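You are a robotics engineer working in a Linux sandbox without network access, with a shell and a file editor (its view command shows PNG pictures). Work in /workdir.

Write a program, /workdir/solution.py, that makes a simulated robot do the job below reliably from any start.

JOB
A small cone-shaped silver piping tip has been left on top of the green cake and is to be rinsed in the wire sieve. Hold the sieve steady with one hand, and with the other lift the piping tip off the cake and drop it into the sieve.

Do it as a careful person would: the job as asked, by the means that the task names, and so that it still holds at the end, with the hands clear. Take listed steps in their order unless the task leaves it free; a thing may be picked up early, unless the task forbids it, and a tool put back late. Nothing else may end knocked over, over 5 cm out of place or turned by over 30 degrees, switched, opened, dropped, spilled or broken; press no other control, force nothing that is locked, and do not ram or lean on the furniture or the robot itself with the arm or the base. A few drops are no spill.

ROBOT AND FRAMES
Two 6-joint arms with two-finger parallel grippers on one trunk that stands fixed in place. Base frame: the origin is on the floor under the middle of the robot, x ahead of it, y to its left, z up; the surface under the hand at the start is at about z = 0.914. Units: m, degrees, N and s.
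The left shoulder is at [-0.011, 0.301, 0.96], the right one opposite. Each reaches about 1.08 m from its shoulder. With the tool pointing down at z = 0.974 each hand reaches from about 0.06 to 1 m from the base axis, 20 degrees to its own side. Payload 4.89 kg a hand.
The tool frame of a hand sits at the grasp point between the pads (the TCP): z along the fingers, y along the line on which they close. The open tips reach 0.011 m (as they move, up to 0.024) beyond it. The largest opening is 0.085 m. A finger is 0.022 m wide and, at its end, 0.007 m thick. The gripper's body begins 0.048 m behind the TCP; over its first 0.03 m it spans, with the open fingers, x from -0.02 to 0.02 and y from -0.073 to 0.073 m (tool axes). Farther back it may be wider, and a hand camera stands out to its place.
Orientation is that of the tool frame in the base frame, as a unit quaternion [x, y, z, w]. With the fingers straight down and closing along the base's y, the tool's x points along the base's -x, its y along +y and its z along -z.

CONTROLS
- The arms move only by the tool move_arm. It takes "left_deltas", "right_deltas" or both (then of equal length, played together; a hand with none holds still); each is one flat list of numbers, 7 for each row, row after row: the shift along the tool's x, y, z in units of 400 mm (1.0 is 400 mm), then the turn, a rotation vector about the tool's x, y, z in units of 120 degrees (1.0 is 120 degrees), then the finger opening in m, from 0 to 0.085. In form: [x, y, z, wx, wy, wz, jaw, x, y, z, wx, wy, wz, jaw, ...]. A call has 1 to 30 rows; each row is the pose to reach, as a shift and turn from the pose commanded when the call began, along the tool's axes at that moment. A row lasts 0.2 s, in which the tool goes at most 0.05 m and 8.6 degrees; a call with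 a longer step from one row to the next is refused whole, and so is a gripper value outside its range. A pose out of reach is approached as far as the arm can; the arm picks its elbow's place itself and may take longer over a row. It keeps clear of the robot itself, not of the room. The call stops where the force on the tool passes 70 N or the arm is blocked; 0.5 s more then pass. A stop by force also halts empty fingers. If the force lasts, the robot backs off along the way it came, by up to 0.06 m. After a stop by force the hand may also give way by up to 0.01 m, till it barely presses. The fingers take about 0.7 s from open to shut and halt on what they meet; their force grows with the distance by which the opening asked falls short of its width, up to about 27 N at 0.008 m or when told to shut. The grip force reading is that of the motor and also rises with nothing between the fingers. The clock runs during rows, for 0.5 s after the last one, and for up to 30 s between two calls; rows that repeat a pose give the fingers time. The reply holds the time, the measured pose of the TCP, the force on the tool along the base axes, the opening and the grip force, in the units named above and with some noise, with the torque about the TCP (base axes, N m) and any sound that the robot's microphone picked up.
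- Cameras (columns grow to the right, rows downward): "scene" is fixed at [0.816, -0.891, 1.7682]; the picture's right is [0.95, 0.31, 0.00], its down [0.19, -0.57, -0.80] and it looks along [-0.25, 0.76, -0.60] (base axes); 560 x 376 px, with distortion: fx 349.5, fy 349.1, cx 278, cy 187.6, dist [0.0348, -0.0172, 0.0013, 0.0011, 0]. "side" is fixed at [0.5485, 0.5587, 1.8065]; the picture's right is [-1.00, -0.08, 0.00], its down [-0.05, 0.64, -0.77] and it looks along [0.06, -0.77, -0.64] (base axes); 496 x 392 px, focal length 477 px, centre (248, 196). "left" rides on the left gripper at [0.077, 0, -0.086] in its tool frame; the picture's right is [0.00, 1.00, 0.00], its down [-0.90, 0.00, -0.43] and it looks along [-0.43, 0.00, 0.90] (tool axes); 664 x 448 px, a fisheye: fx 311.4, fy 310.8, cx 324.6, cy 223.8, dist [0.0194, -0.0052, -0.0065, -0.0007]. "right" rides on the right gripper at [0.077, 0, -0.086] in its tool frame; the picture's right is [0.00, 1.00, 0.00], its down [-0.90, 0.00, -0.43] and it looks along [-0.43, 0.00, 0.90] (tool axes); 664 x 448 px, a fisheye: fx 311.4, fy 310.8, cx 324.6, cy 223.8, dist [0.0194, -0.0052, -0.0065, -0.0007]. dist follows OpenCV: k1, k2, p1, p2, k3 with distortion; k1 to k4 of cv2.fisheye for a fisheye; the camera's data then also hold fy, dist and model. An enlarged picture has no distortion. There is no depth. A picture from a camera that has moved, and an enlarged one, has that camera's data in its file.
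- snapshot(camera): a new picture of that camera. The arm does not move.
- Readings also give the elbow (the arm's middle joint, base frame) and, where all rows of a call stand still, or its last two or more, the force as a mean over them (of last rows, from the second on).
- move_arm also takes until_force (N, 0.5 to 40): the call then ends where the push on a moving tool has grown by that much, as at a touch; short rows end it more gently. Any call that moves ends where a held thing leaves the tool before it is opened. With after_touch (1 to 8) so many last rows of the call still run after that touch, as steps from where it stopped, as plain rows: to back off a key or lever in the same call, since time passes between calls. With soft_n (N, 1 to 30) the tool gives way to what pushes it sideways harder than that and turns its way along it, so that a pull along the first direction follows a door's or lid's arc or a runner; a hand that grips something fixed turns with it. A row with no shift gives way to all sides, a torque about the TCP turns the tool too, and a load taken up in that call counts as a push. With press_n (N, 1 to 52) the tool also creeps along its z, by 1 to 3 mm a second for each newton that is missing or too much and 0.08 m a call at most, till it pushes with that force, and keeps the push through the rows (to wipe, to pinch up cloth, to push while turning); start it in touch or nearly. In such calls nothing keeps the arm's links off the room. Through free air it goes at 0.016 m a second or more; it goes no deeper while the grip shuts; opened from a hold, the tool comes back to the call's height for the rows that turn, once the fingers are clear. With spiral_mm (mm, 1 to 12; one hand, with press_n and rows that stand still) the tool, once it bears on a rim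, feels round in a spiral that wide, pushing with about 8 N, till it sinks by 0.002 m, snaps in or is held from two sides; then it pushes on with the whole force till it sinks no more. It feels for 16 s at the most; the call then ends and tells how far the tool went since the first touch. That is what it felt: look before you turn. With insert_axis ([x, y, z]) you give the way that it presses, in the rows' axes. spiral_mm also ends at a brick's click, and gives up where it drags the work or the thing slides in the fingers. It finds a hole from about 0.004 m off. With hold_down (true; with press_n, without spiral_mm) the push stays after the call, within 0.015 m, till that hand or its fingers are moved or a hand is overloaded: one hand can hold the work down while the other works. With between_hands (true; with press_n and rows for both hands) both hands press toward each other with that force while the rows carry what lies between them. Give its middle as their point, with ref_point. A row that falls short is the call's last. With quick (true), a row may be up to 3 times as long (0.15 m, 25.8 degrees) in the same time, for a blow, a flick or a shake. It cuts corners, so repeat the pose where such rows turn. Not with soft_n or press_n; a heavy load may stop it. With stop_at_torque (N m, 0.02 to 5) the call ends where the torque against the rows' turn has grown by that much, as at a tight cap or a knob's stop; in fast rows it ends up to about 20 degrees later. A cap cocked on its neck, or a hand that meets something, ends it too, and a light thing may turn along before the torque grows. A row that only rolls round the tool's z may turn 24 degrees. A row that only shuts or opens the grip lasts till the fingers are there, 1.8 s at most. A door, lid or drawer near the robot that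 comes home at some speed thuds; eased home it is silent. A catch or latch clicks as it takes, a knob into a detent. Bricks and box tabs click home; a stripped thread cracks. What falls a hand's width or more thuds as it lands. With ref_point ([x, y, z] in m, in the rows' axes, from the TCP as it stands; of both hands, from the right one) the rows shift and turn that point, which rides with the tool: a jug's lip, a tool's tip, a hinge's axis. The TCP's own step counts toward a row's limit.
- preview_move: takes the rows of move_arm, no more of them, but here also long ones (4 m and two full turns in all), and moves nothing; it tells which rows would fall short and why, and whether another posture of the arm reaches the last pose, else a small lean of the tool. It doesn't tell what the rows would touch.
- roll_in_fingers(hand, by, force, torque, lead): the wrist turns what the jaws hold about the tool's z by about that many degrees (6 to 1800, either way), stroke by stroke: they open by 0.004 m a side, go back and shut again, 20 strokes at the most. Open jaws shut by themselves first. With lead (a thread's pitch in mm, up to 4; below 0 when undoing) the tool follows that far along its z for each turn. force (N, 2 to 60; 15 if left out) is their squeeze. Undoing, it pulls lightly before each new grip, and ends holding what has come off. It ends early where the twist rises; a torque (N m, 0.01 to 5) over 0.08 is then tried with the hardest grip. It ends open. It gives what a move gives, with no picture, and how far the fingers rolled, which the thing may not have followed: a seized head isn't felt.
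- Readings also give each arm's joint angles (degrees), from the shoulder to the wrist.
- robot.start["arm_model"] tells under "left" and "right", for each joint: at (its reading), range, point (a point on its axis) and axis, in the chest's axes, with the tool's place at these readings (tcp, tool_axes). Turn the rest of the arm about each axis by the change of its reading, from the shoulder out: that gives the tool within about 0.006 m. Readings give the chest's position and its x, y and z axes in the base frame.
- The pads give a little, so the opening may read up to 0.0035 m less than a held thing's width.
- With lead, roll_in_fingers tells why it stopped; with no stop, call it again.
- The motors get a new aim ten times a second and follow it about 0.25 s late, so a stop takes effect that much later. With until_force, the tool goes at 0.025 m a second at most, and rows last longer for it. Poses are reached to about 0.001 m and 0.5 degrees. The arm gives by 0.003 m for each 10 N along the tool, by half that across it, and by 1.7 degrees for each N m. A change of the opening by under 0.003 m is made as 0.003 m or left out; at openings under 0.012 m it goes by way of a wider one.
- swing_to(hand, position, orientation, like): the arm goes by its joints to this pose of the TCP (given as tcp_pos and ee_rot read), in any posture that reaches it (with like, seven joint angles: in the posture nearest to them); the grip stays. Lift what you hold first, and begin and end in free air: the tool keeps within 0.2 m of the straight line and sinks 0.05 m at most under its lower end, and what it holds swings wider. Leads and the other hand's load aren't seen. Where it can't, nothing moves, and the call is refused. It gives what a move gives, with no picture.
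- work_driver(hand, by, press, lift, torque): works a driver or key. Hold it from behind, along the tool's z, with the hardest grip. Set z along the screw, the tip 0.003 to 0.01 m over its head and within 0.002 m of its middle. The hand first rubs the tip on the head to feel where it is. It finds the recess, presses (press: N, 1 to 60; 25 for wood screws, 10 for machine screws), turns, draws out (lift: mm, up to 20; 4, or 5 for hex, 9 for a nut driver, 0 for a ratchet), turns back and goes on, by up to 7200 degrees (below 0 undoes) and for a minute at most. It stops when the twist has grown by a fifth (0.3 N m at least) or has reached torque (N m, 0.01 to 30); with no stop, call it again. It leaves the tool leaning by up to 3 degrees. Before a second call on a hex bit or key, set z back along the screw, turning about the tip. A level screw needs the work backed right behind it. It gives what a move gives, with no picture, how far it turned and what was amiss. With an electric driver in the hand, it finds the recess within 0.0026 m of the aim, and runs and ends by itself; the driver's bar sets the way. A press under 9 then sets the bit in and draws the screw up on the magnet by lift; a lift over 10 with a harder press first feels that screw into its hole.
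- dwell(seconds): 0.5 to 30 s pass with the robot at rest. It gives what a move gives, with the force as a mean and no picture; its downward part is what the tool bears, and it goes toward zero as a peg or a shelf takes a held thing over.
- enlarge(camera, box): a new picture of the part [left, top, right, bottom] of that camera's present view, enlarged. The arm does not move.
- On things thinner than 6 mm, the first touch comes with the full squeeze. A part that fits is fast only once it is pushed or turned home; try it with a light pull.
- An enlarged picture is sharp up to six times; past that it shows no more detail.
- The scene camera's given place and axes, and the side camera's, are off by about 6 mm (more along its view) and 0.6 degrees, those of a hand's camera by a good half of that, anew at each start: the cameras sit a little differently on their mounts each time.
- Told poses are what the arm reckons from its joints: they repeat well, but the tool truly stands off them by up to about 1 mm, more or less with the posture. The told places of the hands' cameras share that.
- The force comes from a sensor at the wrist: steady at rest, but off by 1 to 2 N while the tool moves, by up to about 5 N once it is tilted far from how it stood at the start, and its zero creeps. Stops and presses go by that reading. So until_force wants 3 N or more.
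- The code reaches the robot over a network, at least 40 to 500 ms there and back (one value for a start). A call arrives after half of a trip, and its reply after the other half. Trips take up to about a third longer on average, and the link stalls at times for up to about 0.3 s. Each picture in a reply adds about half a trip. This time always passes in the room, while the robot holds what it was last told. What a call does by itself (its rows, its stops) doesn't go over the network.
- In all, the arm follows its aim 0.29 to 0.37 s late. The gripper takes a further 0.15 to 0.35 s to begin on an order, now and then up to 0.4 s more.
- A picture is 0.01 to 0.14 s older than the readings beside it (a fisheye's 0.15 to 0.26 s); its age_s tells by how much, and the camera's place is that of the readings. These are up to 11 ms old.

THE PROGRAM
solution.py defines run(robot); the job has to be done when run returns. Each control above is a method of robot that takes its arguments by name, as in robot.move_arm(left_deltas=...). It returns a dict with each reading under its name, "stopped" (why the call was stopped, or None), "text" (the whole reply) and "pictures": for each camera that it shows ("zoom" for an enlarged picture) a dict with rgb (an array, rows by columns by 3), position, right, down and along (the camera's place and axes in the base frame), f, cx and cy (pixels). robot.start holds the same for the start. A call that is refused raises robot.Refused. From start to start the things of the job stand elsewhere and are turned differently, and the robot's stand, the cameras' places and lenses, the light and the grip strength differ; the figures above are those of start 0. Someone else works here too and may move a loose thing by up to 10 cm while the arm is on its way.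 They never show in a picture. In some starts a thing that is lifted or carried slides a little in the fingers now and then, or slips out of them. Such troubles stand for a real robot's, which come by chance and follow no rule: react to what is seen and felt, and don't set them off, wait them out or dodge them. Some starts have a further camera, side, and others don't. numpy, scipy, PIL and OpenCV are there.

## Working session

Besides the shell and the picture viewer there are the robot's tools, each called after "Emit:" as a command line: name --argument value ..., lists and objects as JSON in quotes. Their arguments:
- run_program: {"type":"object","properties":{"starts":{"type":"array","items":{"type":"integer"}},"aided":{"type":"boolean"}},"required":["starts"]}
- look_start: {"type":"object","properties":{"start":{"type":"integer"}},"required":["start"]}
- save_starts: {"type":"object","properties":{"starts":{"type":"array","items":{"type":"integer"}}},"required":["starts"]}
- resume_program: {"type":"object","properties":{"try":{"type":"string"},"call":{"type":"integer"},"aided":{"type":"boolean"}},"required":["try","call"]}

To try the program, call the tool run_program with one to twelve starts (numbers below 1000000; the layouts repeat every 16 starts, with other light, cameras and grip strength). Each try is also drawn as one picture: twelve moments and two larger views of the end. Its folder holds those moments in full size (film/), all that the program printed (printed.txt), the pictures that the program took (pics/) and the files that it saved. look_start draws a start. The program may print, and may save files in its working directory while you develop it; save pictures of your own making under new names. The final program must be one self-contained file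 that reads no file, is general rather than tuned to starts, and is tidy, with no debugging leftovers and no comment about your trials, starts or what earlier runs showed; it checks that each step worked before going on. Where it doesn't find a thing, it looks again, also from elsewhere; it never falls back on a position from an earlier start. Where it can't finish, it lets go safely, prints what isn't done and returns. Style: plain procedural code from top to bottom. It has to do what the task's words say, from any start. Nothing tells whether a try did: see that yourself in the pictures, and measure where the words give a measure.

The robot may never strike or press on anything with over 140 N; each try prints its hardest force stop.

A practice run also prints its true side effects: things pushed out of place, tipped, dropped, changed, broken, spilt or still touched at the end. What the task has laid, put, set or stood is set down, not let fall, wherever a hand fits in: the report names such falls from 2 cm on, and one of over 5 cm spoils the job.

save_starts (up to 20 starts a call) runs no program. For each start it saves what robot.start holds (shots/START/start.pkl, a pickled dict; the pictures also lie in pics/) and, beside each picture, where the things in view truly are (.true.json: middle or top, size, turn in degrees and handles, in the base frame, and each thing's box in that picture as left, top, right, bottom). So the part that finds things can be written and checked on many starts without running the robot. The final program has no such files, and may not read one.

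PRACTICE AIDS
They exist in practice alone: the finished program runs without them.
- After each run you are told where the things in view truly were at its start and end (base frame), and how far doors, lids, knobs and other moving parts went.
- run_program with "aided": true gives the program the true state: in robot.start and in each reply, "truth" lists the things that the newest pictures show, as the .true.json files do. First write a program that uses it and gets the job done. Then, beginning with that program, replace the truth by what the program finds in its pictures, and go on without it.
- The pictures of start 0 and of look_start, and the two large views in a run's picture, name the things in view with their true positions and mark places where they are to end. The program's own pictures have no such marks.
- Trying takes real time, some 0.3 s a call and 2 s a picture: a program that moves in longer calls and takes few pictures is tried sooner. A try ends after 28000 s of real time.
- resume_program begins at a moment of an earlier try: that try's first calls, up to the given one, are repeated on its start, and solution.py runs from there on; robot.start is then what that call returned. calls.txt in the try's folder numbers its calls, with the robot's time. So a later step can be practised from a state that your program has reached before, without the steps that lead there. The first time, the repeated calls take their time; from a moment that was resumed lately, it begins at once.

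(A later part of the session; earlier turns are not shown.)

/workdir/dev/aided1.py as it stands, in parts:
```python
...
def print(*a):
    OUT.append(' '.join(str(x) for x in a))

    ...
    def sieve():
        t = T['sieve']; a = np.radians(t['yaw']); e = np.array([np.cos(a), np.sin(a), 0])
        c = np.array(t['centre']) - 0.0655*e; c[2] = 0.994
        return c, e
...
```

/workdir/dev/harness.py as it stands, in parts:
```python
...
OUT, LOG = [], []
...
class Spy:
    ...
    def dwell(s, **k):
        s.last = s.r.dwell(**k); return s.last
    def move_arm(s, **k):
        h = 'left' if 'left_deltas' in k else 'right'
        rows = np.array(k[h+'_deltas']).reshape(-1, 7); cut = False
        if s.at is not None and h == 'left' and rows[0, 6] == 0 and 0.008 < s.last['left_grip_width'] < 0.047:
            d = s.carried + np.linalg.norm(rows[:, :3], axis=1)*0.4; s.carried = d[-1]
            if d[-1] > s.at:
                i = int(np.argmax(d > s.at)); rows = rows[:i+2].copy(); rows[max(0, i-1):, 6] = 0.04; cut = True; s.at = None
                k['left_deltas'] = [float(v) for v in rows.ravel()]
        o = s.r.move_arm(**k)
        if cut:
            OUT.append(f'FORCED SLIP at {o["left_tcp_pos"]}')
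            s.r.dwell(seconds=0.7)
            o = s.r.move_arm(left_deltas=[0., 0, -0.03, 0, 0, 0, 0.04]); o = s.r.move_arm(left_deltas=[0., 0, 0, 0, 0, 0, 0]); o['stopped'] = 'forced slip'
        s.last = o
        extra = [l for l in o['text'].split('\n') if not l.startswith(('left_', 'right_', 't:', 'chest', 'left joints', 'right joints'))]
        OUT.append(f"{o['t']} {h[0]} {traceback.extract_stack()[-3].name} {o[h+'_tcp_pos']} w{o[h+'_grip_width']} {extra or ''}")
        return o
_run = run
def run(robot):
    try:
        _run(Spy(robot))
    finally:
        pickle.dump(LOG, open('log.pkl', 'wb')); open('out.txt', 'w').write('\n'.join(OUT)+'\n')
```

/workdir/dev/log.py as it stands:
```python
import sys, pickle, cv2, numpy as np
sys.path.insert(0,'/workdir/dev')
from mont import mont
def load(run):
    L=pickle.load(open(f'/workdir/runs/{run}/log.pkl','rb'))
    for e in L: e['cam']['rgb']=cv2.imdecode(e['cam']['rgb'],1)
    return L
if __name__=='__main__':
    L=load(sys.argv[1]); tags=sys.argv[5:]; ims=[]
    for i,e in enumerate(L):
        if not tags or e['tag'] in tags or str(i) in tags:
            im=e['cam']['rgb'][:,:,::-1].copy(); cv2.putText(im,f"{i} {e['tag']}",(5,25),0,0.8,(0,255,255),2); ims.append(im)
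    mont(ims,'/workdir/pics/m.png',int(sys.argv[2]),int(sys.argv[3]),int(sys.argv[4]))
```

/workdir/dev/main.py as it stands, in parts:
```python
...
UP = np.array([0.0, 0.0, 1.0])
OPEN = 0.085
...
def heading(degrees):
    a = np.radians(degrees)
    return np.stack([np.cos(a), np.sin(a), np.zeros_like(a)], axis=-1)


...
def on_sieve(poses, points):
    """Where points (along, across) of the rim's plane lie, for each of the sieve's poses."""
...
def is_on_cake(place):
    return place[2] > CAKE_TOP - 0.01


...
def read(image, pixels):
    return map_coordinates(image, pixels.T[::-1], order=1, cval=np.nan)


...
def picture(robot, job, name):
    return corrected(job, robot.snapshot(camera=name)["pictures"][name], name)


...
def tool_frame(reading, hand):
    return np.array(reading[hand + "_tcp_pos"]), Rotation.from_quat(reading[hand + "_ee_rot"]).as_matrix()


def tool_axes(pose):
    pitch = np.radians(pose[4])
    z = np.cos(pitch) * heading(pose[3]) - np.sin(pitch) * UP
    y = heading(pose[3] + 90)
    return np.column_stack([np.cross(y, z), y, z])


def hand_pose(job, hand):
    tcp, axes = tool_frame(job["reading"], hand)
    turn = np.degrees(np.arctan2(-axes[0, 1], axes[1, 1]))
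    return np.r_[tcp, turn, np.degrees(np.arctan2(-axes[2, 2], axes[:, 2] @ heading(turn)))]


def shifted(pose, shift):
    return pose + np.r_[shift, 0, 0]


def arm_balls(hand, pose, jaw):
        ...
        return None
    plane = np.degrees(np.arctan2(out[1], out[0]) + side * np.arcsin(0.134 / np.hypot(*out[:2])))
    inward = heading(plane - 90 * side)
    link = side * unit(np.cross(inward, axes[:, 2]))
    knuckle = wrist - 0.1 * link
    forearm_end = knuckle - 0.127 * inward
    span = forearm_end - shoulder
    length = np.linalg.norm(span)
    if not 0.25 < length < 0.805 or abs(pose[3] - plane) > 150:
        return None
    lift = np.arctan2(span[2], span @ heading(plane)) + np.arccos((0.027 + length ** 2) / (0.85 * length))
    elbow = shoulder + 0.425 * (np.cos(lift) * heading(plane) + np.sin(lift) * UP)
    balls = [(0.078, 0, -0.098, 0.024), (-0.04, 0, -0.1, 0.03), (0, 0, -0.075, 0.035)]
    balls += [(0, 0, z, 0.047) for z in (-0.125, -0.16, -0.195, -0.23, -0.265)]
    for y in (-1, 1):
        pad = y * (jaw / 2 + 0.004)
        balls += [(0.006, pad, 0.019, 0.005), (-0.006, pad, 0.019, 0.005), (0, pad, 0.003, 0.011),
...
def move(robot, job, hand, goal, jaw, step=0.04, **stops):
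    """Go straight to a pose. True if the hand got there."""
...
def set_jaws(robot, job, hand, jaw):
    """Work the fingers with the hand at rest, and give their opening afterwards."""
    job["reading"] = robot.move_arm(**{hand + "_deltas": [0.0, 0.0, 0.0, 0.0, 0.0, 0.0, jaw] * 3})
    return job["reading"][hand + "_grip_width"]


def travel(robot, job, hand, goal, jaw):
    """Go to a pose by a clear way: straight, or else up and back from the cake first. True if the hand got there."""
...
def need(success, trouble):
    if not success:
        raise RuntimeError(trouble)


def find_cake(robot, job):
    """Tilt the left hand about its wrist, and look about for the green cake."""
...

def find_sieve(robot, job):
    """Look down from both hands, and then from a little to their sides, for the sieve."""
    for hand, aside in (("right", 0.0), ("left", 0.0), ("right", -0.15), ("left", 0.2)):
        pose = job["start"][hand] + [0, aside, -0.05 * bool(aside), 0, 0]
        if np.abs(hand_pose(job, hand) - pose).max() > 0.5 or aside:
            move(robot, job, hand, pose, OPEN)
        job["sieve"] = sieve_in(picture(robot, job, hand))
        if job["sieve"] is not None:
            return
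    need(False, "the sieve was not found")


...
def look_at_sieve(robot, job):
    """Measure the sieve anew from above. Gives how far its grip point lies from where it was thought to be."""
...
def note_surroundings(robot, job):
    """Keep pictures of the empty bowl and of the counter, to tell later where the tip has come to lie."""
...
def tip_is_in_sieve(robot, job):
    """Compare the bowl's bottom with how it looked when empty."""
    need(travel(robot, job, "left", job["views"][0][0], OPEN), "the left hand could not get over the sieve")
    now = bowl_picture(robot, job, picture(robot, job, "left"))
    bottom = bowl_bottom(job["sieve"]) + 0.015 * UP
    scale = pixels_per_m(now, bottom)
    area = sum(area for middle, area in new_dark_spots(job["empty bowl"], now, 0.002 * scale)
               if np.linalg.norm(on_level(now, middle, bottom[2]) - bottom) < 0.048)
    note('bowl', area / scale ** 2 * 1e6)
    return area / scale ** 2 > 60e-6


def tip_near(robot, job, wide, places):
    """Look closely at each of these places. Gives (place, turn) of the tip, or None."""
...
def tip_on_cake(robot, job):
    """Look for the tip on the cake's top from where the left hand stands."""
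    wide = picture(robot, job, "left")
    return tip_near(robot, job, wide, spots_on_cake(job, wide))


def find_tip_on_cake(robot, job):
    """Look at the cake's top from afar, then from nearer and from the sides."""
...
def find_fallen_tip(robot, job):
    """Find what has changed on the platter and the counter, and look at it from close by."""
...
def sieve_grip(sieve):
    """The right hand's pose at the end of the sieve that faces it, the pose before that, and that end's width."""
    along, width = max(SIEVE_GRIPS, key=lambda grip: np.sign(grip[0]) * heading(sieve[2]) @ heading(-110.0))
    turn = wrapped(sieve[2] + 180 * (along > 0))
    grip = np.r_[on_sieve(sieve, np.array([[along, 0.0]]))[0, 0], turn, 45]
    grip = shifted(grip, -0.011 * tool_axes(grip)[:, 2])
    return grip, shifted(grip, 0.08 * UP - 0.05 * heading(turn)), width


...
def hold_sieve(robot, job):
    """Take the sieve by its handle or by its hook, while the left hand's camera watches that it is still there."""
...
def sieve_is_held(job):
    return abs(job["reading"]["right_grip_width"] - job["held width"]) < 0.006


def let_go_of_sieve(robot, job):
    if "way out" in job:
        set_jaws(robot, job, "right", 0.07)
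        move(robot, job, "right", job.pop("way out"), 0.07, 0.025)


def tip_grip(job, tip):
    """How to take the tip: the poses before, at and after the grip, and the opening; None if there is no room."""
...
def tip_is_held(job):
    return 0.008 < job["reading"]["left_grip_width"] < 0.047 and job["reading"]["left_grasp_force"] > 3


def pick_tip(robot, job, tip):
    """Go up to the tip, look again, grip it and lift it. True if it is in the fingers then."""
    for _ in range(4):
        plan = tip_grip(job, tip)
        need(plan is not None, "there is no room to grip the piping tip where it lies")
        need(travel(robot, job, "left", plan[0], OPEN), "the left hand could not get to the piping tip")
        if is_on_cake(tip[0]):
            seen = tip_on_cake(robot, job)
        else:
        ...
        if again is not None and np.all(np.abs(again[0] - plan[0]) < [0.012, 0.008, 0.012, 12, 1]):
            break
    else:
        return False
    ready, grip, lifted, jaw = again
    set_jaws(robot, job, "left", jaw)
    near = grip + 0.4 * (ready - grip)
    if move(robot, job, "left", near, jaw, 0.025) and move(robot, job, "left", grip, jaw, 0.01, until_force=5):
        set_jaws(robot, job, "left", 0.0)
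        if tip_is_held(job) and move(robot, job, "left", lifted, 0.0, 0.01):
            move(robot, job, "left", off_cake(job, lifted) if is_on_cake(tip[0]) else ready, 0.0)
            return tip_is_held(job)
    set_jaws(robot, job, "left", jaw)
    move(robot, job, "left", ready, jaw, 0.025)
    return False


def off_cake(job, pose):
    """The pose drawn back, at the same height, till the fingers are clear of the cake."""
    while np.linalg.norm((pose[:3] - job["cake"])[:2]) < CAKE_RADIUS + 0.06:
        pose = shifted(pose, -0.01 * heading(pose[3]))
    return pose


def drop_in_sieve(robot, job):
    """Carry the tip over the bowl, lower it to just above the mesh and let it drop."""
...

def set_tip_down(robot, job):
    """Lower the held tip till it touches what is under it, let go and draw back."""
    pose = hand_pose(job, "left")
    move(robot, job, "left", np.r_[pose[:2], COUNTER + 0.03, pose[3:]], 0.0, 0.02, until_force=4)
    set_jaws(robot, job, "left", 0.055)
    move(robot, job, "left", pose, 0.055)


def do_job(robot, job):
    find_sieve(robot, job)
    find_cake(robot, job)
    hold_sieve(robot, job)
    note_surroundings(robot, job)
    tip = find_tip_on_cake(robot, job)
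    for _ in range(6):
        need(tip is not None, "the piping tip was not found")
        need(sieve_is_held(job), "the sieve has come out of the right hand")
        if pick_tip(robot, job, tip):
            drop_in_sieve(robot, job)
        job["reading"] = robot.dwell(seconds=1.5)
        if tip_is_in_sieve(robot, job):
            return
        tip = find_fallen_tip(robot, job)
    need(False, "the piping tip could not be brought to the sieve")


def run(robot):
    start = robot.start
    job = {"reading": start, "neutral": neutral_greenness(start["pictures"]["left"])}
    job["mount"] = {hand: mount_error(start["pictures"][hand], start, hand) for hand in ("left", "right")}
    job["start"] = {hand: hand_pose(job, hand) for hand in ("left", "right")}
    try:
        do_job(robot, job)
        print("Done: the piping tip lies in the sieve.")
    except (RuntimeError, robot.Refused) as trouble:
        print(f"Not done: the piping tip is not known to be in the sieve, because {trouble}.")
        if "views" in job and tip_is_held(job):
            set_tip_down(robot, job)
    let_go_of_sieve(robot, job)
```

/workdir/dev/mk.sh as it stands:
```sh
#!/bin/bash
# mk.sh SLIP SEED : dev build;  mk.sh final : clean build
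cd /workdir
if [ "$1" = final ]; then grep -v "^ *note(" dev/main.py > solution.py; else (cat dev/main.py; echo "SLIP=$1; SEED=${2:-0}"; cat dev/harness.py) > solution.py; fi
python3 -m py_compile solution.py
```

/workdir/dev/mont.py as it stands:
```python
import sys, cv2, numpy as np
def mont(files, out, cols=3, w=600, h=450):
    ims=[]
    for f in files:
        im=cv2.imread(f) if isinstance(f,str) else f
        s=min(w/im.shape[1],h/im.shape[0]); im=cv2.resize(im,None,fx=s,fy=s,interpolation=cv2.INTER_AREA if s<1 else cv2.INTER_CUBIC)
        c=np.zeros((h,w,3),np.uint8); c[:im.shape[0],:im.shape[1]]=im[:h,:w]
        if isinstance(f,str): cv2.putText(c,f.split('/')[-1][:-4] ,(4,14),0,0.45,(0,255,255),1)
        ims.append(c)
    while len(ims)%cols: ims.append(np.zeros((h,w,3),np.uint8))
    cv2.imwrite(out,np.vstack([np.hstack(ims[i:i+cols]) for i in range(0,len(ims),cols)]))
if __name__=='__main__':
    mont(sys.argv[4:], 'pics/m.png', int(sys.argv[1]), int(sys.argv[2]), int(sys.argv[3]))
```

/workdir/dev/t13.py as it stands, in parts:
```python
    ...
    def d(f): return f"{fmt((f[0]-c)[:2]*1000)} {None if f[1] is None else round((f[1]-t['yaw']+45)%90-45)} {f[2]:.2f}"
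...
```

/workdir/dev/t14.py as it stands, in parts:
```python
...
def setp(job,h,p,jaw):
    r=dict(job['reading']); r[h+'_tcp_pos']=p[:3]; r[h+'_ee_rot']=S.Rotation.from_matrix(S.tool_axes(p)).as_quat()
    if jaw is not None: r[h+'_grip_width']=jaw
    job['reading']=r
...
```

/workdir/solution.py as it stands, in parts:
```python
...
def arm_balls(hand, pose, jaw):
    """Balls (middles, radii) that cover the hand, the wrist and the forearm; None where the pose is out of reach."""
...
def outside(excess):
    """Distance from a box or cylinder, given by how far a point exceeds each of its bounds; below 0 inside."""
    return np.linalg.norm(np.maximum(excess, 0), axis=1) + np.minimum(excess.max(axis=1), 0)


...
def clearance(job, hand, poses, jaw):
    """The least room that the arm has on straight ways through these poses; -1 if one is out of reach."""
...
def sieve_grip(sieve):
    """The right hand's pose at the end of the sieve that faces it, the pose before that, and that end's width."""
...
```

```bash
cd /workdir && python3 - <<'E'
p='dev/main.py'; s=open(p).read()
def rep(a,b):
    global s
    assert s.count(a)==1,(s.count(a),a); s=s.replace(a,b)
rep("if not 0.25 < length < 0.805","if not 0.14 < length < 0.805")
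rep('''    grip = np.r_[on_sieve(sieve, np.array([[along, 0.0]]))[0, 0], turn, 45]
    grip = shifted(grip, -0.011 * tool_axes(grip)[:, 2])
''','''    point = on_sieve(sieve, np.array([[along, 0.0]]))[0, 0]
    grip = np.r_[point, turn, np.interp(point[0], (0.33, 0.4), (62, 45))]  # steeper close to the trunk
    grip = shifted(grip, -0.011 * tool_axes(grip)[:, 2])
''')
a=s.index('def pick_tip('); b=s.index('def off_cake')
s=s[:a]+'''def line_up_with_tip(robot, job, tip):
    """Go before the tip and look again, till it is where the hand expects it. Gives (tip, plan), or None."""
    plan = tip_grip(job, tip)
    for _ in range(4):
        need(plan is not None, "there is no room to grip the piping tip where it lies")
        ready = plan[0]
        need(travel(robot, job, "left", ready, OPEN), "the left hand could not get to the piping tip")
        tip = tip_on_cake(robot, job) if is_on_cake(tip[0]) else tip_near(robot, job, picture(robot, job, "left"), [tip[0]])
        if tip is None:
            return None
        plan = tip_grip(job, tip)
        if plan is not None and np.all(np.abs(plan[0] - ready) < [0.012, 0.008, 0.016, 21, 7]):
            return tip, plan
    return None


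def tip_is_still_at(robot, job, place):
    tip = tip_near(robot, job, picture(robot, job, "left"), [place])
    return tip is not None and np.linalg.norm(tip[0] - place) < 0.012


def pick_tip(robot, job, tip):
    """Close in on the tip, grip it and lift it. True if it is in the fingers then."""
    lined_up = line_up_with_tip(robot, job, tip)
    if lined_up is None:
        return False
    (place, _), (ready, grip, lifted, jaw) = lined_up
    set_jaws(robot, job, "left", jaw)
    if (move(robot, job, "left", grip + 0.6 * (ready - grip), jaw, 0.025) and tip_is_still_at(robot, job, place)
            and move(robot, job, "left", grip, jaw, 0.01, until_force=5)):
        set_jaws(robot, job, "left", 0.0)
        if tip_is_held(job) and move(robot, job, "left", lifted, 0.0, 0.01):
            move(robot, job, "left", off_cake(job, lifted) if is_on_cake(place) else ready, 0.0)
        if tip_is_held(job):
            return True
    if job["reading"]["left_grip_width"] < 0.008:
        return not move(robot, job, "left", ready, 0.0, 0.025) and False
    set_jaws(robot, job, "left", jaw)
    move(robot, job, "left", ready, jaw, 0.025)
    return False


'''+s[b:]
rep('''        set_jaws(robot, job, "left", 0.0)
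        if tip_is_held(job) and move(robot, job, "left", lifted, 0.0, 0.01):
            move(robot, job, "left", off_cake(job, lifted) if is_on_cake(place) else ready, 0.0)
        if tip_is_held(job):
            return True
    if job["reading"]["left_grip_width"] < 0.008:
        return not move(robot, job, "left", ready, 0.0, 0.025) and False
    set_jaws(robot, job, "left", jaw)
''','''        set_jaws(robot, job, "left", 0.0)
        if tip_is_held(job) and move(robot, job, "left", lifted, 0.0, 0.01):
            move(robot, job, "left", off_cake(job, lifted) if is_on_cake(place) else ready, 0.0)
            return tip_is_held(job)
    set_jaws(robot, job, "left", jaw)
''')
rep('''bottom[2]) - bottom) < 0.048)''','''bottom[2]) - bottom) < 0.055)''')
rep("return area / scale ** 2 > 60e-6","return area / scale ** 2 > 150e-6")
a=s.index('def do_job('); b=s.index('def run(robot)')
s=s[:a]+'''def bring_tip_to_sieve(robot, job):
    """Pick the tip up and drop it in; where it is missed or slips out, find it and try again."""
    tip = find_tip_on_cake(robot, job)
    for _ in range(6):
        need(tip is not None, "the piping tip was not found")
        if not sieve_is_held(job):
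            let_go_of_sieve(robot, job)
            hold_sieve(robot, job)
            note_surroundings(robot, job)
        if pick_tip(robot, job, tip):
            drop_in_sieve(robot, job)
        job["reading"] = robot.dwell(seconds=1.5)
        if tip_is_in_sieve(robot, job):
            return
        tip = find_fallen_tip(robot, job)
    need(False, "the piping tip could not be brought to the sieve")


'''+s[b:]
rep('''        do_job(robot, job)
        print("Done: the piping tip lies in the sieve.")
''','''        find_sieve(robot, job)
        find_cake(robot, job)
        hold_sieve(robot, job)
        note_surroundings(robot, job)
        bring_tip_to_sieve(robot, job)
        let_go_of_sieve(robot, job)
        need(look_at_sieve(robot, job) < 0.03 and tip_is_in_sieve(robot, job), "the sieve moved as it was let go")
        print("Done: the piping tip lies in the sieve.")
''')
rep('''            set_tip_down(robot, job)
    let_go_of_sieve(robot, job)''','''            set_tip_down(robot, job)
        let_go_of_sieve(robot, job)''')
rep('''if "views" in job and tip_is_held(job):''','''if tip_is_held(job):''')
open(p,'w').write(s)

p='dev/harness.py'; s=open(p).read()
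rep('''            if d[-1] > s.at:
''','''            if 'knock' in MODE:
                s.at = None
                a = s.rng.uniform(-1, 1); up = tool_frame(s.last, 'left')[1].T @ UP
                s.r.move_arm(left_deltas=[float(v) for t in np.linspace(0.1, 1, 10) for v in (*(up*0.012/0.4*min(1, 3*t)), 0, 0, t*0.5*np.sign(a), 0)])
                s.r.move_arm(left_deltas=[0., 0, 0, 0, 0, 0, 0.05]*3)
                s.r.move_arm(left_deltas=[0., 0, -0.1, 0, 0, 0, 0.05]*2)
                s.r.move_arm(left_deltas=[float(v) for t in np.linspace(0.1, 1, 10) for v in (0, 0, 0, 0, 0, -t*0.5*np.sign(a), 0.05)])
                s.last = s.r.move_arm(left_deltas=[0., 0, 0, 0, 0, 0, 0]*3); s.last['stopped'] = 'forced'; OUT.append('FORCED SLIP knock')
                return s.last
            if d[-1] > s.at:
''')
rep('''    try:
        _run(Spy(robot))''','''    try:
        if 'tilt' in MODE:
            t = [t for t in robot.start['truth'] if t['name'] == 'sieve'][0]; h = 'left' if t['yaw'] > 0 else 'right'
            job = {'reading': robot.start}; p0 = hand_pose(job, h); at = np.array(t['centre'])*[1, 1, 0] + 0.15*heading(t['yaw'])
            for z, st in ((1.05, 0.04), (0.947, 0.01), (1.05, 0.01)): move(robot, job, h, np.r_[at + z*UP + 0.006*heading(t['yaw']+90), 0, 90], 0.0, st)
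            move(robot, job, h, p0, OPEN)
        _run(Spy(robot))''')
open(p,'w').write(s)
E
sed -i 's/echo "SLIP=$1; SEED=${2:-0}"/echo "SLIP=$1; SEED=${2:-0}; MODE=\\"$3\\""/' dev/mk.sh; dev/mk.sh None 0 tilt; grep -n "^SLIP" solution.py; time python3 dev/t14.py 200
```

```text
889:SLIP=None; SEED=0; MODE="tilt"
26
5 cake[0.935 0.253] sv[0.46 0.04 -109.6 6.3] tip[0.086 0.027] (np.float64(0.073), 'r', 'hold_sieve') RuntimeError('there is no room to grip the piping tip where it lies')
7 cake[0.935 0.203] sv[0.48 -0.15 -98.79 6.3] tip[0.082 0.003] (np.float64(0.073), 'r', 'hold_sieve') RuntimeError('there is no room to grip the piping tip where it lies')
12 cake[0.885 0.103] sv[0.4 -0.03 83.4 6.3] tip[0.066 -0.051] (np.float64(0.082), 'r', 'hold_sieve') RuntimeError('there is no room to grip the piping tip where it lies')
16 cake[0.885 0.153] sv[0.56 0.05 -84.65 6.3] tip[0.078 0.022] (np.float64(0.073), 'r', 'hold_sieve') RuntimeError('there is no room to grip the piping tip where it lies')
32 cake[0.935 0.053] sv[0.52 -0.12 98.21 6.3] tip[0.072 -0.015] (np.float64(0.082), 'r', 'hold_sieve') RuntimeError('there is no room to grip the piping tip where it lies')
34 cake[0.835 0.053] sv[0.38 -0.06 89.3 6.3] tip[0.062 -0.058] (np.float64(0.082), 'r', 'hold_sieve') RuntimeError('there is no room to grip the piping tip where it lies')
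41 cake[0.885 0.253] sv[0.44 -0 -74.11 21.3] tip[0.086 -0.013] (np.float64(0.08), 'r', 'hold_sieve') RuntimeError('there is no room to grip the piping tip where it lies')
50 cake[0.935 0.203] sv[0.49 -0.05 78.42 6.3] tip[0.062 0.027] (np.float64(0.082), 'r', 'hold_sieve') RuntimeError('there is no room to grip the piping tip where it lies')
59 cake[0.935 0.153] sv[0.59 0.1 -103.8 6.3] tip[0.069 0.053] (np.float64(0.073), 'r', 'hold_sieve') RuntimeError('there is no room to grip the piping tip where it lies')
60 cake[0.835 0.103] sv[0.5 0.08 -74.02 6.3] tip[0.088 -0.018] (np.float64(0.073), 'r', 'hold_sieve') RuntimeError('there is no room to grip the piping tip where it lies')
61 cake[0.885 0.103] sv[0.45 -0.21 -92.91 6.3] tip[0.088 -0.001] (np.float64(0.073), 'r', 'hold_sieve') RuntimeError('there is no room to grip the piping tip where it lies')
74 cake[0.835 0.253] sv[0.43 -0.06 -87.15 6.3] tip[0.078 0.002] (np.float64(0.073), 'r', 'hold_sieve') RuntimeError('there is no room to grip the piping tip where it lies')
75 cake[0.885 0.103] sv[0.53 -0.2 109.1 6.3] tip[0.079 -0.039] (np.float64(0.082), 'r', 'hold_sieve') RuntimeError('there is no room to grip the piping tip where it lies')
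96 cake[0.935 0.203] sv[0.5 -0.05 -88.6 6.3] tip[0.074 0.049] (np.float64(0.073), 'r', 'hold_sieve') RuntimeError('there is no room to grip the piping tip where it lies')
108 cake[0.835 0.253] sv[0.44 -0.03 -87.59 6.3] tip[0.065 0.063] (np.float64(0.073), 'r', 'hold_sieve') RuntimeError('there is no room to grip the piping tip where it lies')
110 cake[0.885 0.253] sv[0.48 -0.07 -101.5 6.3] tip[0.069 0.032] (np.float64(0.073), 'r', 'hold_sieve') RuntimeError('there is no room to grip the piping tip where it lies')
116 cake[0.835 0.053] sv[0.38 -0.39 -89.66 6.3] tip[-0.021 0.063] (1,) RuntimeError('the right hand could not get to the sieve')
127 cake[0.885 0.053] sv[0.53 -0.08 -98.07 6.3] tip[0.079 -0.02] (np.float64(0.073), 'r', 'hold_sieve') RuntimeError('there is no room to grip the piping tip where it lies')
128 cake[0.935 0.203] sv[0.54 0 71.51 6.3] tip[0.073 -0.04] (np.float64(0.082), 'r', 'hold_sieve') RuntimeError('there is no room to grip the piping tip where it lies')
130 cake[0.935 0.153] sv[0.59 0.01 -78.85 6.3] tip[0.064 0.004] (np.float64(0.073), 'r', 'hold_sieve') RuntimeError('there is no room to grip the piping tip where it lies')
151 cake[0.935 0.153] sv[0.55 -0.17 88.78 6.3] tip[0.086 0.004] (np.float64(0.082), 'r', 'hold_sieve') RuntimeError('there is no room to grip the piping tip where it lies')
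156 cake[0.935 0.053] sv[0.6 0.01 79.25 6.3] tip[0.07 -0.032] (np.float64(0.082), 'r', 'hold_sieve') RuntimeError('there is no room to grip the piping tip where it lies')
157 cake[0.835 0.103] sv[0.38 -0.08 82.55 6.3] tip[0.075 0.014] (np.float64(0.082), 'r', 'hold_sieve') RuntimeError('there is no room to grip the piping tip where it lies')
165 cake[0.885 0.153] sv[0.55 -0.14 105.8 21.3] tip[0.088 -0.001] (np.float64(0.081), 'r', 'hold_sieve') RuntimeError('there is no room to grip the piping tip where it lies')
174 cake[0.885 0.253] sv[0.44 -0.17 -107 6.3] tip[0.084 -0.016] (np.float64(0.073), 'r', 'hold_sieve') RuntimeError('there is no room to grip the piping tip where it lies')
196 cake[0.835 0.253] sv[0.5 -0.05 72.91 21.3] tip[0.072 0.051] (np.float64(0.081), 'r', 'hold_sieve') RuntimeError('there is no room to grip the piping tip where it lies')
real	2m21.345s
user	4m23.505s
sys	0m0.148s
```

Emit:
run_program --starts '[0,3,8,9]' --aided true

```text
start 0: the program ran to its end; ended at 137 s after 78 calls; force stops 0; side effects: none; picture: runs/011_start0/film.png
truly, at the start (base frame, m): sieve middle [0.476, -0.314, 0.96], turned -95.0 degrees; large star piping tip middle [0.819, 0.083, 1.218], turned 45.0 degrees
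truly, at the end (base frame, m): sieve middle [0.475, -0.326, 0.953], turned -97.0 degrees; large star piping tip middle [0.481, -0.292, 0.928], turned 64.0 degrees; blue icing smoother middle [0.685, -0.459, 0.915], turned -87.0 degrees; white pearl dish middle [0.715, -0.24, 0.924], turned -90.0 degrees; large gold pearl middle [0.802, -0.351, 0.925], turned -90.0 degrees; pink icing comb middle [0.68, 0.0, 0.915], turned -90.0 degrees; large gold pearl middle [0.813, -0.343, 0.925], turned -90.0 degrees; grey pearl dish middle [0.815, -0.345, 0.924], turned -90.0 degrees; large gold pearl middle [0.821, -0.355, 0.925], turned -90.0 degrees; large gold pearl middle [0.811, -0.327, 0.925], turned -90.0 degrees; large gold pearl middle [0.827, -0.337, 0.925], turned -90.0 degrees; large gold pearl middle [0.835, -0.349, 0.925], turned -90.0 degrees; large gold pearl middle [0.825, -0.323, 0.925], turned -90.0 degrees; ramekin middle [0.875, -0.56, 0.937], turned -90.0 degrees
truly, parts that move: turntable platter turns from 0 (shut) to 360 (open) degrees: 0 at the start, -0.1 to 0 on the way, -0.1 at the end
Done: the piping tip lies in the sieve.

start 3: the program ran to its end; ended at 128 s after 59 calls; force stops 0; side effects: none; picture: runs/011_start3/film.png
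truly, at the start (base frame, m): sieve middle [0.518, 0.057, 0.96], turned 98.0 degrees; large star piping tip middle [0.84, 0.102, 1.218], turned 94.0 degrees
truly, at the end (base frame, m): sieve middle [0.514, 0.068, 0.953], turned 98.0 degrees; large star piping tip middle [0.52, 0.013, 0.931], turned 34.0 degrees; small gold pearl middle [0.708, -0.202, 0.922], turned -90.0 degrees; small gold pearl middle [0.705, -0.214, 0.922], turned -90.0 degrees; small gold pearl middle [0.716, -0.193, 0.922], turned -90.0 degrees; white pearl dish middle [0.715, -0.19, 0.924], turned -90.0 degrees; small gold pearl middle [0.712, -0.209, 0.922], turned -90.0 degrees; small gold pearl middle [0.716, -0.202, 0.922], turned -90.0 degrees; small gold pearl middle [0.726, -0.19, 0.922], turned -90.0 degrees; small gold pearl middle [0.721, -0.211, 0.922], turned -90.0 degrees; small gold pearl middle [0.725, -0.203, 0.922], turned -90.0 degrees; small gold pearl middle [0.731, -0.197, 0.922], turned -90.0 degrees; small gold pearl middle [0.729, -0.21, 0.922], turned -90.0 degrees; small gold pearl middle [0.737, -0.191, 0.922], turned -90.0 degrees; small gold pearl middle [0.738, -0.201, 0.922], turned -90.0 degrees; small gold pearl middle [0.737, -0.209, 0.922], turned -90.0 degrees
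truly, parts that move: turntable platter turns from 0 (shut) to 360 (open) degrees: 0 at the start, 0 to 0 on the way, 0 at the end; wide black brush bristles turns from 0 (shut) to 55 (open) degrees: 0.4 at the start, 0.4 to 0.4 on the way, 0.4 at the end; wooden paint brush bristles turns from 0 (shut) to 55 (open) degrees: 0.3 at the start, 0.3 to 0.3 on the way, 0.3 at the end
Done: the piping tip lies in the sieve.

start 8: the program ran to its end; ended at 183 s after 103 calls; force stops 0; side effects: none; picture: runs/011_start8/film.png
truly, at the start (base frame, m): sieve middle [0.464, -0.024, 0.96], turned -93.0 degrees; large star piping tip middle [0.829, 0.173, 1.218], turned 131.0 degrees
truly, at the end (base frame, m): sieve middle [0.463, -0.036, 0.953], turned -96.0 degrees; large star piping tip middle [0.829, 0.173, 1.218], turned 131.0 degrees; small gold pearl middle [0.658, -0.252, 0.922], turned -90.0 degrees; small gold pearl middle [0.655, -0.264, 0.922], turned -90.0 degrees; white pearl dish middle [0.665, -0.24, 0.924], turned -90.0 degrees; small gold pearl middle [0.666, -0.243, 0.922], turned -90.0 degrees; small gold pearl middle [0.662, -0.259, 0.922], turned -90.0 degrees; small gold pearl middle [0.666, -0.252, 0.922], turned -90.0 degrees; small gold pearl middle [0.66, -0.272, 0.922], turned -90.0 degrees; small gold pearl middle [0.671, -0.261, 0.922], turned -90.0 degrees; small gold pearl middle [0.676, -0.24, 0.922], turned -90.0 degrees; small gold pearl middle [0.668, -0.269, 0.922], turned -90.0 degrees; small gold pearl middle [0.675, -0.253, 0.922], turned -90.0 degrees; small gold pearl middle [0.681, -0.247, 0.922], turned -90.0 degrees; small gold pearl middle [0.679, -0.26, 0.922], turned -90.0 degrees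; small gold pearl middle [0.677, -0.27, 0.922], turned -90.0 degrees
truly, parts that move: turntable platter turns from 0 (shut) to 360 (open) degrees: 0 at the start, 0 to 0 on the way, 0 at the end
Not done: the piping tip is not known to be in the sieve, because the sieve could not be taken hold of.

start 9: the program ran to its end; ended at 131 s after 62 calls; force stops 0; side effects: none; picture: runs/011_start9/film.png
truly, at the start (base frame, m): sieve middle [0.536, -0.137, 0.96], turned 93.0 degrees; large star piping tip middle [0.887, 0.206, 1.218], turned 47.0 degrees
truly, at the end (base frame, m): sieve middle [0.533, -0.125, 0.953], turned 93.0 degrees; large star piping tip middle [0.535, -0.18, 0.932], turned 9.0 degrees; blue icing smoother middle [0.735, -0.409, 0.915], turned -87.0 degrees; small gold pearl middle [0.755, -0.214, 0.922], turned -90.0 degrees; small gold pearl middle [0.76, -0.222, 0.922], turned -90.0 degrees; small gold pearl middle [0.758, -0.202, 0.922], turned -90.0 degrees; small gold pearl middle [0.762, -0.209, 0.922], turned -90.0 degrees; small gold pearl middle [0.768, -0.219, 0.922], turned -90.0 degrees; small gold pearl middle [0.771, -0.211, 0.922], turned -90.0 degrees; small gold pearl middle [0.777, -0.22, 0.922], turned -90.0 degrees; white pearl dish middle [0.765, -0.19, 0.924], turned -90.0 degrees; small gold pearl middle [0.779, -0.21, 0.922], turned -90.0 degrees; small gold pearl middle [0.784, -0.217, 0.922], turned -90.0 degrees; small gold pearl middle [0.776, -0.19, 0.922], turned -90.0 degrees; small gold pearl middle [0.788, -0.201, 0.922], turned -90.0 degrees; pink icing comb middle [0.73, 0.05, 0.915], turned -90.0 degrees
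truly, parts that move: turntable platter turns from 0 (shut) to 360 (open) degrees: 0 at the start, 0 to 0.1 on the way, 0.1 at the end
Done: the piping tip lies in the sieve.
```

```bash
cd /workdir && grep -v "^  pic" runs/011_start8/out.txt | cut -c1-230 | head -24; echo; grep -v "^  pic" runs/011_start0/out.txt | cut -c1-200 | head -40;  grep -h "^  tip\|^  bowl\|^  drop" runs/011_start*/out.txt; python3 dev/log.py 011_start8 4 340 300 3 7 9 11
```

```text
  sieve [0.4705 0.014 -93.75 21.3] 0.4083
18.2 l find_cake [0.4476, 0.1783, 1.4621] w0.0853 
  cake [0.833 0.1064 0] 0.9123
  travel right [0.4566 -0.198 1.027 86.25 45] 0.02 0 0.02
22.5 r <genexpr> [0.456, -0.1989, 1.0275] w0.07 
  travel left [0.4794 0.0735 1.177 -3.75 90] 0.02 0 0.02
25.5 l <genexpr> [0.4799, 0.0721, 1.1769] w0.0853 
  sieve [0.468 0.017 -93.5 21.3] 0.5416
30.7 r close_in_on_sieve [0.4563, -0.177, 0.9995] w0.07 
  sieve [0.468 0.0165 -93.75 21.3] 0.5468
36.1 r close_in_on_sieve [0.4564, -0.1604, 0.9705] w0.07 
  sieve [0.468 0.0165 -93.75 21.3] 0.5524
41.6 r close_in_on_sieve [0.4569, -0.1459, 0.9464] w0.07 
  sieve [0.468 0.0165 -93.75 21.3] 0.5161
46.9 r hold_sieve [0.457, -0.1459, 0.9467] w0.026 
  sieve [0.4675 0.018 -87.75 21.3] 0.3744
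51.9 r let_go_of_sieve [0.4569, -0.1459, 0.9467] w0.0704 
53.9 r let_go_of_sieve [0.4569, -0.1982, 1.027] w0.0704 
  sieve [0.4685 0.017 -94.25 21.3] 0.5489
  travel right [0.4528 -0.1949 1.027 85.75 45] 0.02 0 0.02
58.3 r <genexpr> [0.4532, -0.1943, 1.027] w0.0704 
  sieve [0.4685 0.0165 -94.5 21.3] 0.5407
63.9 r close_in_on_sieve [0.4528, -0.1777, 0.9992] w0.0704 
  sieve [0.4685 0.017 -94.5 21.3] 0.5495

  sieve [0.477 -0.2745 -95.75 21.3] 0.4561
19.0 l find_cake [0.4833, 0.0729, 1.4178] w0.0853 
  cake [0.8802 0.1008 0] 0.9138
  travel right [0.4557 -0.4859 1.027 84.25 45] 0.02 0 0.02
23.6 r <genexpr> [0.4564, -0.4865, 1.027] w0.0705 
  travel left [0.488 -0.2153 1.177 -5.75 90] 0.02 0 0.02
26.9 l <genexpr> [0.4878, -0.2152, 1.1769] w0.0853 
  sieve [0.4805 -0.274 -96 21.3] 0.5161
32.3 r close_in_on_sieve [0.4598, -0.4675, 0.9989] w0.0705 
  sieve [0.4805 -0.274 -96 21.3] 0.5191
38.2 r close_in_on_sieve [0.4628, -0.451, 0.971] w0.0705 
  sieve [0.4805 -0.274 -96 21.3] 0.5064
44.2 r close_in_on_sieve [0.4628, -0.4354, 0.947] w0.0705 
  sieve [0.48 -0.2745 -97 21.3] 0.4742
49.7 r hold_sieve [0.4629, -0.4355, 0.9471] w0.0261 
  sieve [0.478 -0.2735 -90.25 21.3] 0.4076
55.0 r let_go_of_sieve [0.4628, -0.4355, 0.947] w0.0699 
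57.0 r let_go_of_sieve [0.4558, -0.4854, 1.0273] w0.0699 
  sieve [0.48 -0.2735 -96.75 21.3] 0.5265
  travel right [0.455 -0.4845 1.027 83.25 45] 0.02 0 0.02
62.2 r <genexpr> [0.4553, -0.4843, 1.0273] w0.0699 
  sieve [0.48 -0.274 -96.75 21.3] 0.5201
68.0 r close_in_on_sieve [0.4569, -0.4677, 0.9992] w0.0699 
  sieve [0.48 -0.2735 -96.75 21.3] 0.5209
73.2 r close_in_on_sieve [0.4595, -0.4493, 0.9707] w0.0699 
  sieve [0.48 -0.274 -96.75 21.3] 0.5008
78.4 r close_in_on_sieve [0.4608, -0.4358, 0.9468] w0.0699 
  sieve [0.4795 -0.274 -97.75 21.3] 0.483
83.7 r hold_sieve [0.4609, -0.4358, 0.9468] w0.0261 
  sieve [0.478 -0.273 -95.75 21.3] 0.3883
  travel left [0.5802 0.1008 1.37 0 68] 0.02 0 0.02
90.8 l <genexpr> [0.5798, 0.1016, 1.3694] w0.0853 
  cake [0.8803 0.1026 0] 0.9287
  travel left [0.5798 0.1016 1.369 -0.0435 68.1] 0.02 0 0.02
93.1 l <genexpr> [0.5799, 0.1014, 1.3692] w0.0853 
  tip [0.8151 0.0831 1.197] None 0.7181
  grip [0.8129 0.0831 1.226 0 45] 0.055
  travel left [0.7599 0.0831 1.279 0 45] 0.02 0 0.02
96.4 l <genexpr> [0.7599, 0.0842, 1.2783] w0.0853 
  tip [0.8177 0.0832 1.197] None 0.6956
  tip [0.8151 0.0831 1.197] None 0.7181
  tip [0.8177 0.0832 1.197] None 0.6956
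  tip [0.8177 0.0832 1.197] None 0.563
  drop [0.477 -0.2829 0.96 -45.75 88] 0.008074
  bowl 1393
  bowl 1411
  tip [0.8354 0.1034 1.197] None 0.6859
  tip [0.8354 0.1026 1.197] None 0.5031 [0.8399 0.1021 1.197] -9 0.3233
  tip [0.8349 0.1026 1.197] None 0.4036 [0.8414 0.1019 1.197] -172.5 0.2701
  drop [0.5223 0.0274 0.96 -55.5 78] 0.009487
  bowl 727.7
  bowl 709.4
  tip [0.8823 0.2035 1.197] None 0.7385
  tip [0.8832 0.2043 1.197] None 0.6283
  tip [0.8827 0.2046 1.197] None 0.5203 [0.8822 0.2046 1.197] -186 0.2239
  drop [0.532 -0.1665 0.96 -62 78] 0.009035
  bowl 883.7
  bowl 879.1
```

View /workdir/pics/m.png

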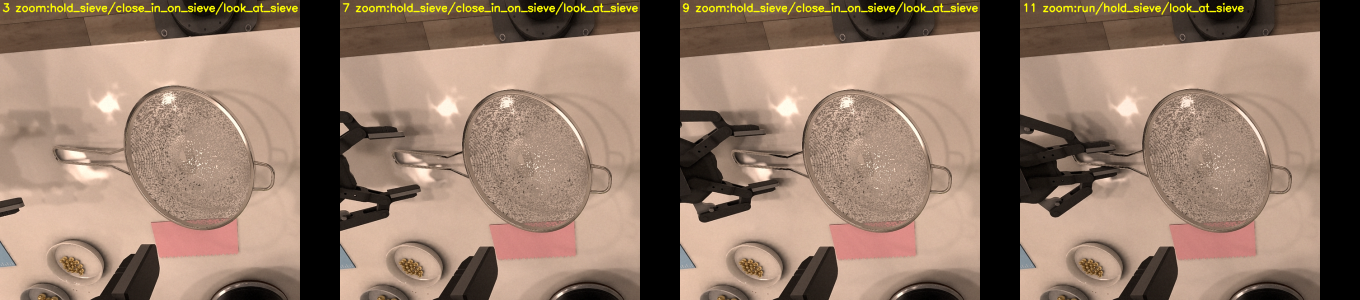

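```bash
cd /workdir && python3 - <<'E'
import sys; sys.path.insert(0,'dev'); sys.path.insert(0,'.')
import solution as S, numpy as np
from t14 import setp
from log import load
from mont import mont
cake=np.array([.885,.153,0]); job={'reading':{},'cake':cake,'sieve':np.array([.5,-.1,90,6.3])}
setp(job,'right',S.sieve_grip(job['sieve'])[0],.03)
for off in (0.06,0.08):
  for pitch,h in ((45,.004),(39,.004),(33,.018),(29,.027)):
    row=[]
    for turn in (-40,-20,0,20,40):
        ax=S.tool_axes([0,0,0,turn,pitch]); c=.024*ax[:,2]+.011*ax[:,0]; lead=max(0,c@S.heading(turn)-.007)
        g=np.r_[cake+[off,0,S.CAKE_TOP]-lead*S.heading(turn)+(h-c[2])*S.UP,turn,pitch]
        a=S.arm_balls('left',g,.055)
        if a is None: row.append('none'); continue
        m,r=a; at=m-cake; d=np.min([S.outside(np.maximum(lo-at,at-hi)) for lo,hi in S.CUPBOARD],axis=0)-r
        row.append(f"{S.clearance(job,'left',[g],.055):.3f}/cup{d.min():.3f}#{d.argmin()}")
    print(off,pitch,*row)
ims=[]
for r in ('011_start3','011_start9','011_start0'):
    L=load(r); ims+=[e['cam']['rgb'][:,:,::-1] for e in L if e['tag'].startswith('zoom') and 'tip_near' in e['tag']][1:]
mont(ims,'pics/m.png',6,230,230)
E
```

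```text
0.06 45 -0.015/cup-0.015#5 0.003/cup0.003#4 0.006/cup0.007#4 0.003/cup0.003#4 none
0.06 39 0.004/cup0.004#5 0.005/cup0.021#4 0.005/cup0.026#4 0.005/cup0.021#4 none
0.06 33 0.004/cup0.015#4 0.004/cup0.025#1 0.004/cup0.025#1 0.004/cup0.025#1 none
0.06 29 0.004/cup0.019#4 0.004/cup0.021#1 0.004/cup0.021#1 0.004/cup0.021#1 none
0.08 45 -0.029/cup-0.029#5 -0.011/cup-0.011#5 -0.004/cup-0.004#5 none none
0.08 39 -0.009/cup-0.009#5 0.005/cup0.010#5 0.005/cup0.015#4 0.005/cup0.010#5 none
0.08 33 0.001/cup0.001#5 0.004/cup0.018#4 0.004/cup0.022#4 0.004/cup0.018#4 none
0.08 29 0.004/cup0.008#5 0.004/cup0.021#1 0.004/cup0.021#1 0.004/cup0.021#1 none
```

View /workdir/pics/m.png

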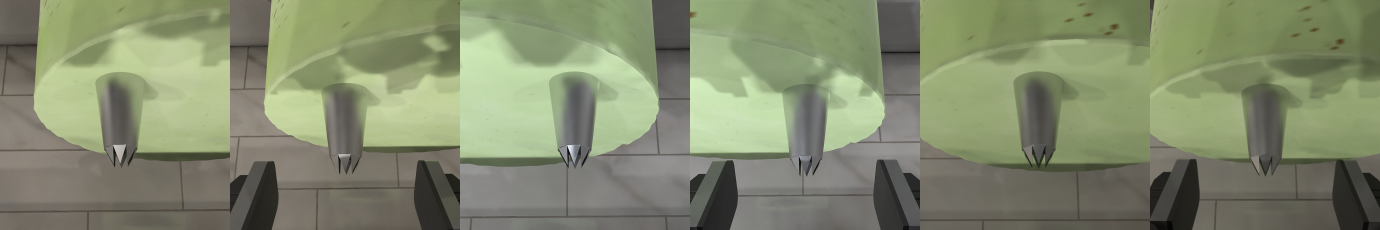

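```bash
cd /workdir && python3 - <<'E'
import sys; sys.path.insert(0,'dev'); sys.path.insert(0,'.')
import solution as S, numpy as np
from t14 import setp
for cake,tp in (([.835,.253,0],[.078,0]),([.885,.103,0],[.088,0]),([.935,.153,0],[.064,0]),([.935,.103,0],[.04,-.03])):
  cake=np.array(cake); job={'reading':{},'cake':cake,'sieve':np.array([.5,-.1,90,6.3])}
  setp(job,'right',S.sieve_grip(job['sieve'])[0],.03)
  for pitch,h in ((45,.004),(39,.004),(33,.018)):
    row=[]
    for turn in (-40,-20,0):
        ax=S.tool_axes([0,0,0,turn,pitch]); c=.024*ax[:,2]+.011*ax[:,0]; lead=max(0,c@S.heading(turn)-.007)
        g=np.r_[cake+[*tp,S.CAKE_TOP]-lead*S.heading(turn)+(h-c[2])*S.UP,turn,pitch]
        r=S.shifted(g,-.075*ax[:,2]); l=S.shifted(g,.02*S.UP-.012*S.heading(turn))
        row.append(S.fmt(np.round([S.clearance(job,'left',[g],.055),S.clearance(job,'left',[r,g],.055),S.clearance(job,'left',[r],.085),S.clearance(job,'left',[g,l,r],.025)],3)))
    print(cake[:2],tp,pitch,*row)
E
```

```text
[0.835 0.253] [0.078, 0] 45 [-0.028 -0.029 -0.029 -0.033] [-0.01 -0.028 -0.028 -0.028] [-0.002 -0.028 -0.028 -0.028]
[0.835 0.253] [0.078, 0] 39 [-0.008 -0.016 -0.016 -0.016] [0.005 -0.012 -0.012 -0.012] [0.005 -0.007 -0.007 -0.007]
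[0.835 0.253] [0.078, 0] 33 [0.002 -0.016 -0.016 -0.016] [0.004 -0.003 -0 -0.007] [0.004 0 0.007 -0.003]
[0.885 0.103] [0.088, 0] 45 [-1 -1 -0.034 -1] [-0.018 -0.028 -0.028 -0.028] [-1 -1 -0.028 -1]
[0.885 0.103] [0.088, 0] 39 [-0.013 -0.016 -0.016 -0.023] [0.004 -0.016 -0.016 -0.016] [0.005 -0.014 -0.014 -0.014]
[0.885 0.103] [0.088, 0] 33 [-0.004 -0.016 -0.016 -0.016] [0.004 -0.009 -0.009 -0.009] [0.004 -0.005 -0.002 -0.008]
[0.935 0.153] [0.064, 0] 45 [-1 -1 -1 -1] [-1 -1 -0.022 -1] [-1 -1 -0.016 -1]
[0.935 0.153] [0.064, 0] 39 [0.001 -0.015 -0.015 -0.015] [0.005 -0.002 -0.002 -0.005] [0.005 0.001 0.005 -0.002]
[0.935 0.153] [0.064, 0] 33 [0.004 -0.008 -0.008 -0.009] [0.004 0.004 0.012 -0.001] [0.004 0.004 0.02 0.001]
[0.935 0.103] [0.04, -0.03] 45 [-1 -1 -0.015 -1] [-1 -1 0.002 -1] [-1 -1 -1 -1]
[0.935 0.103] [0.04, -0.03] 39 [0.005 0.001 0.002 -0.001] [0.005 0.005 0.021 0.005] [0.005 0.005 0.027 0.005]
[0.935 0.103] [0.04, -0.03] 33 [0.004 0.004 0.013 0.002] [0.004 0.004 0.036 0.004] [0.004 0.004 0.043 0.004]
```

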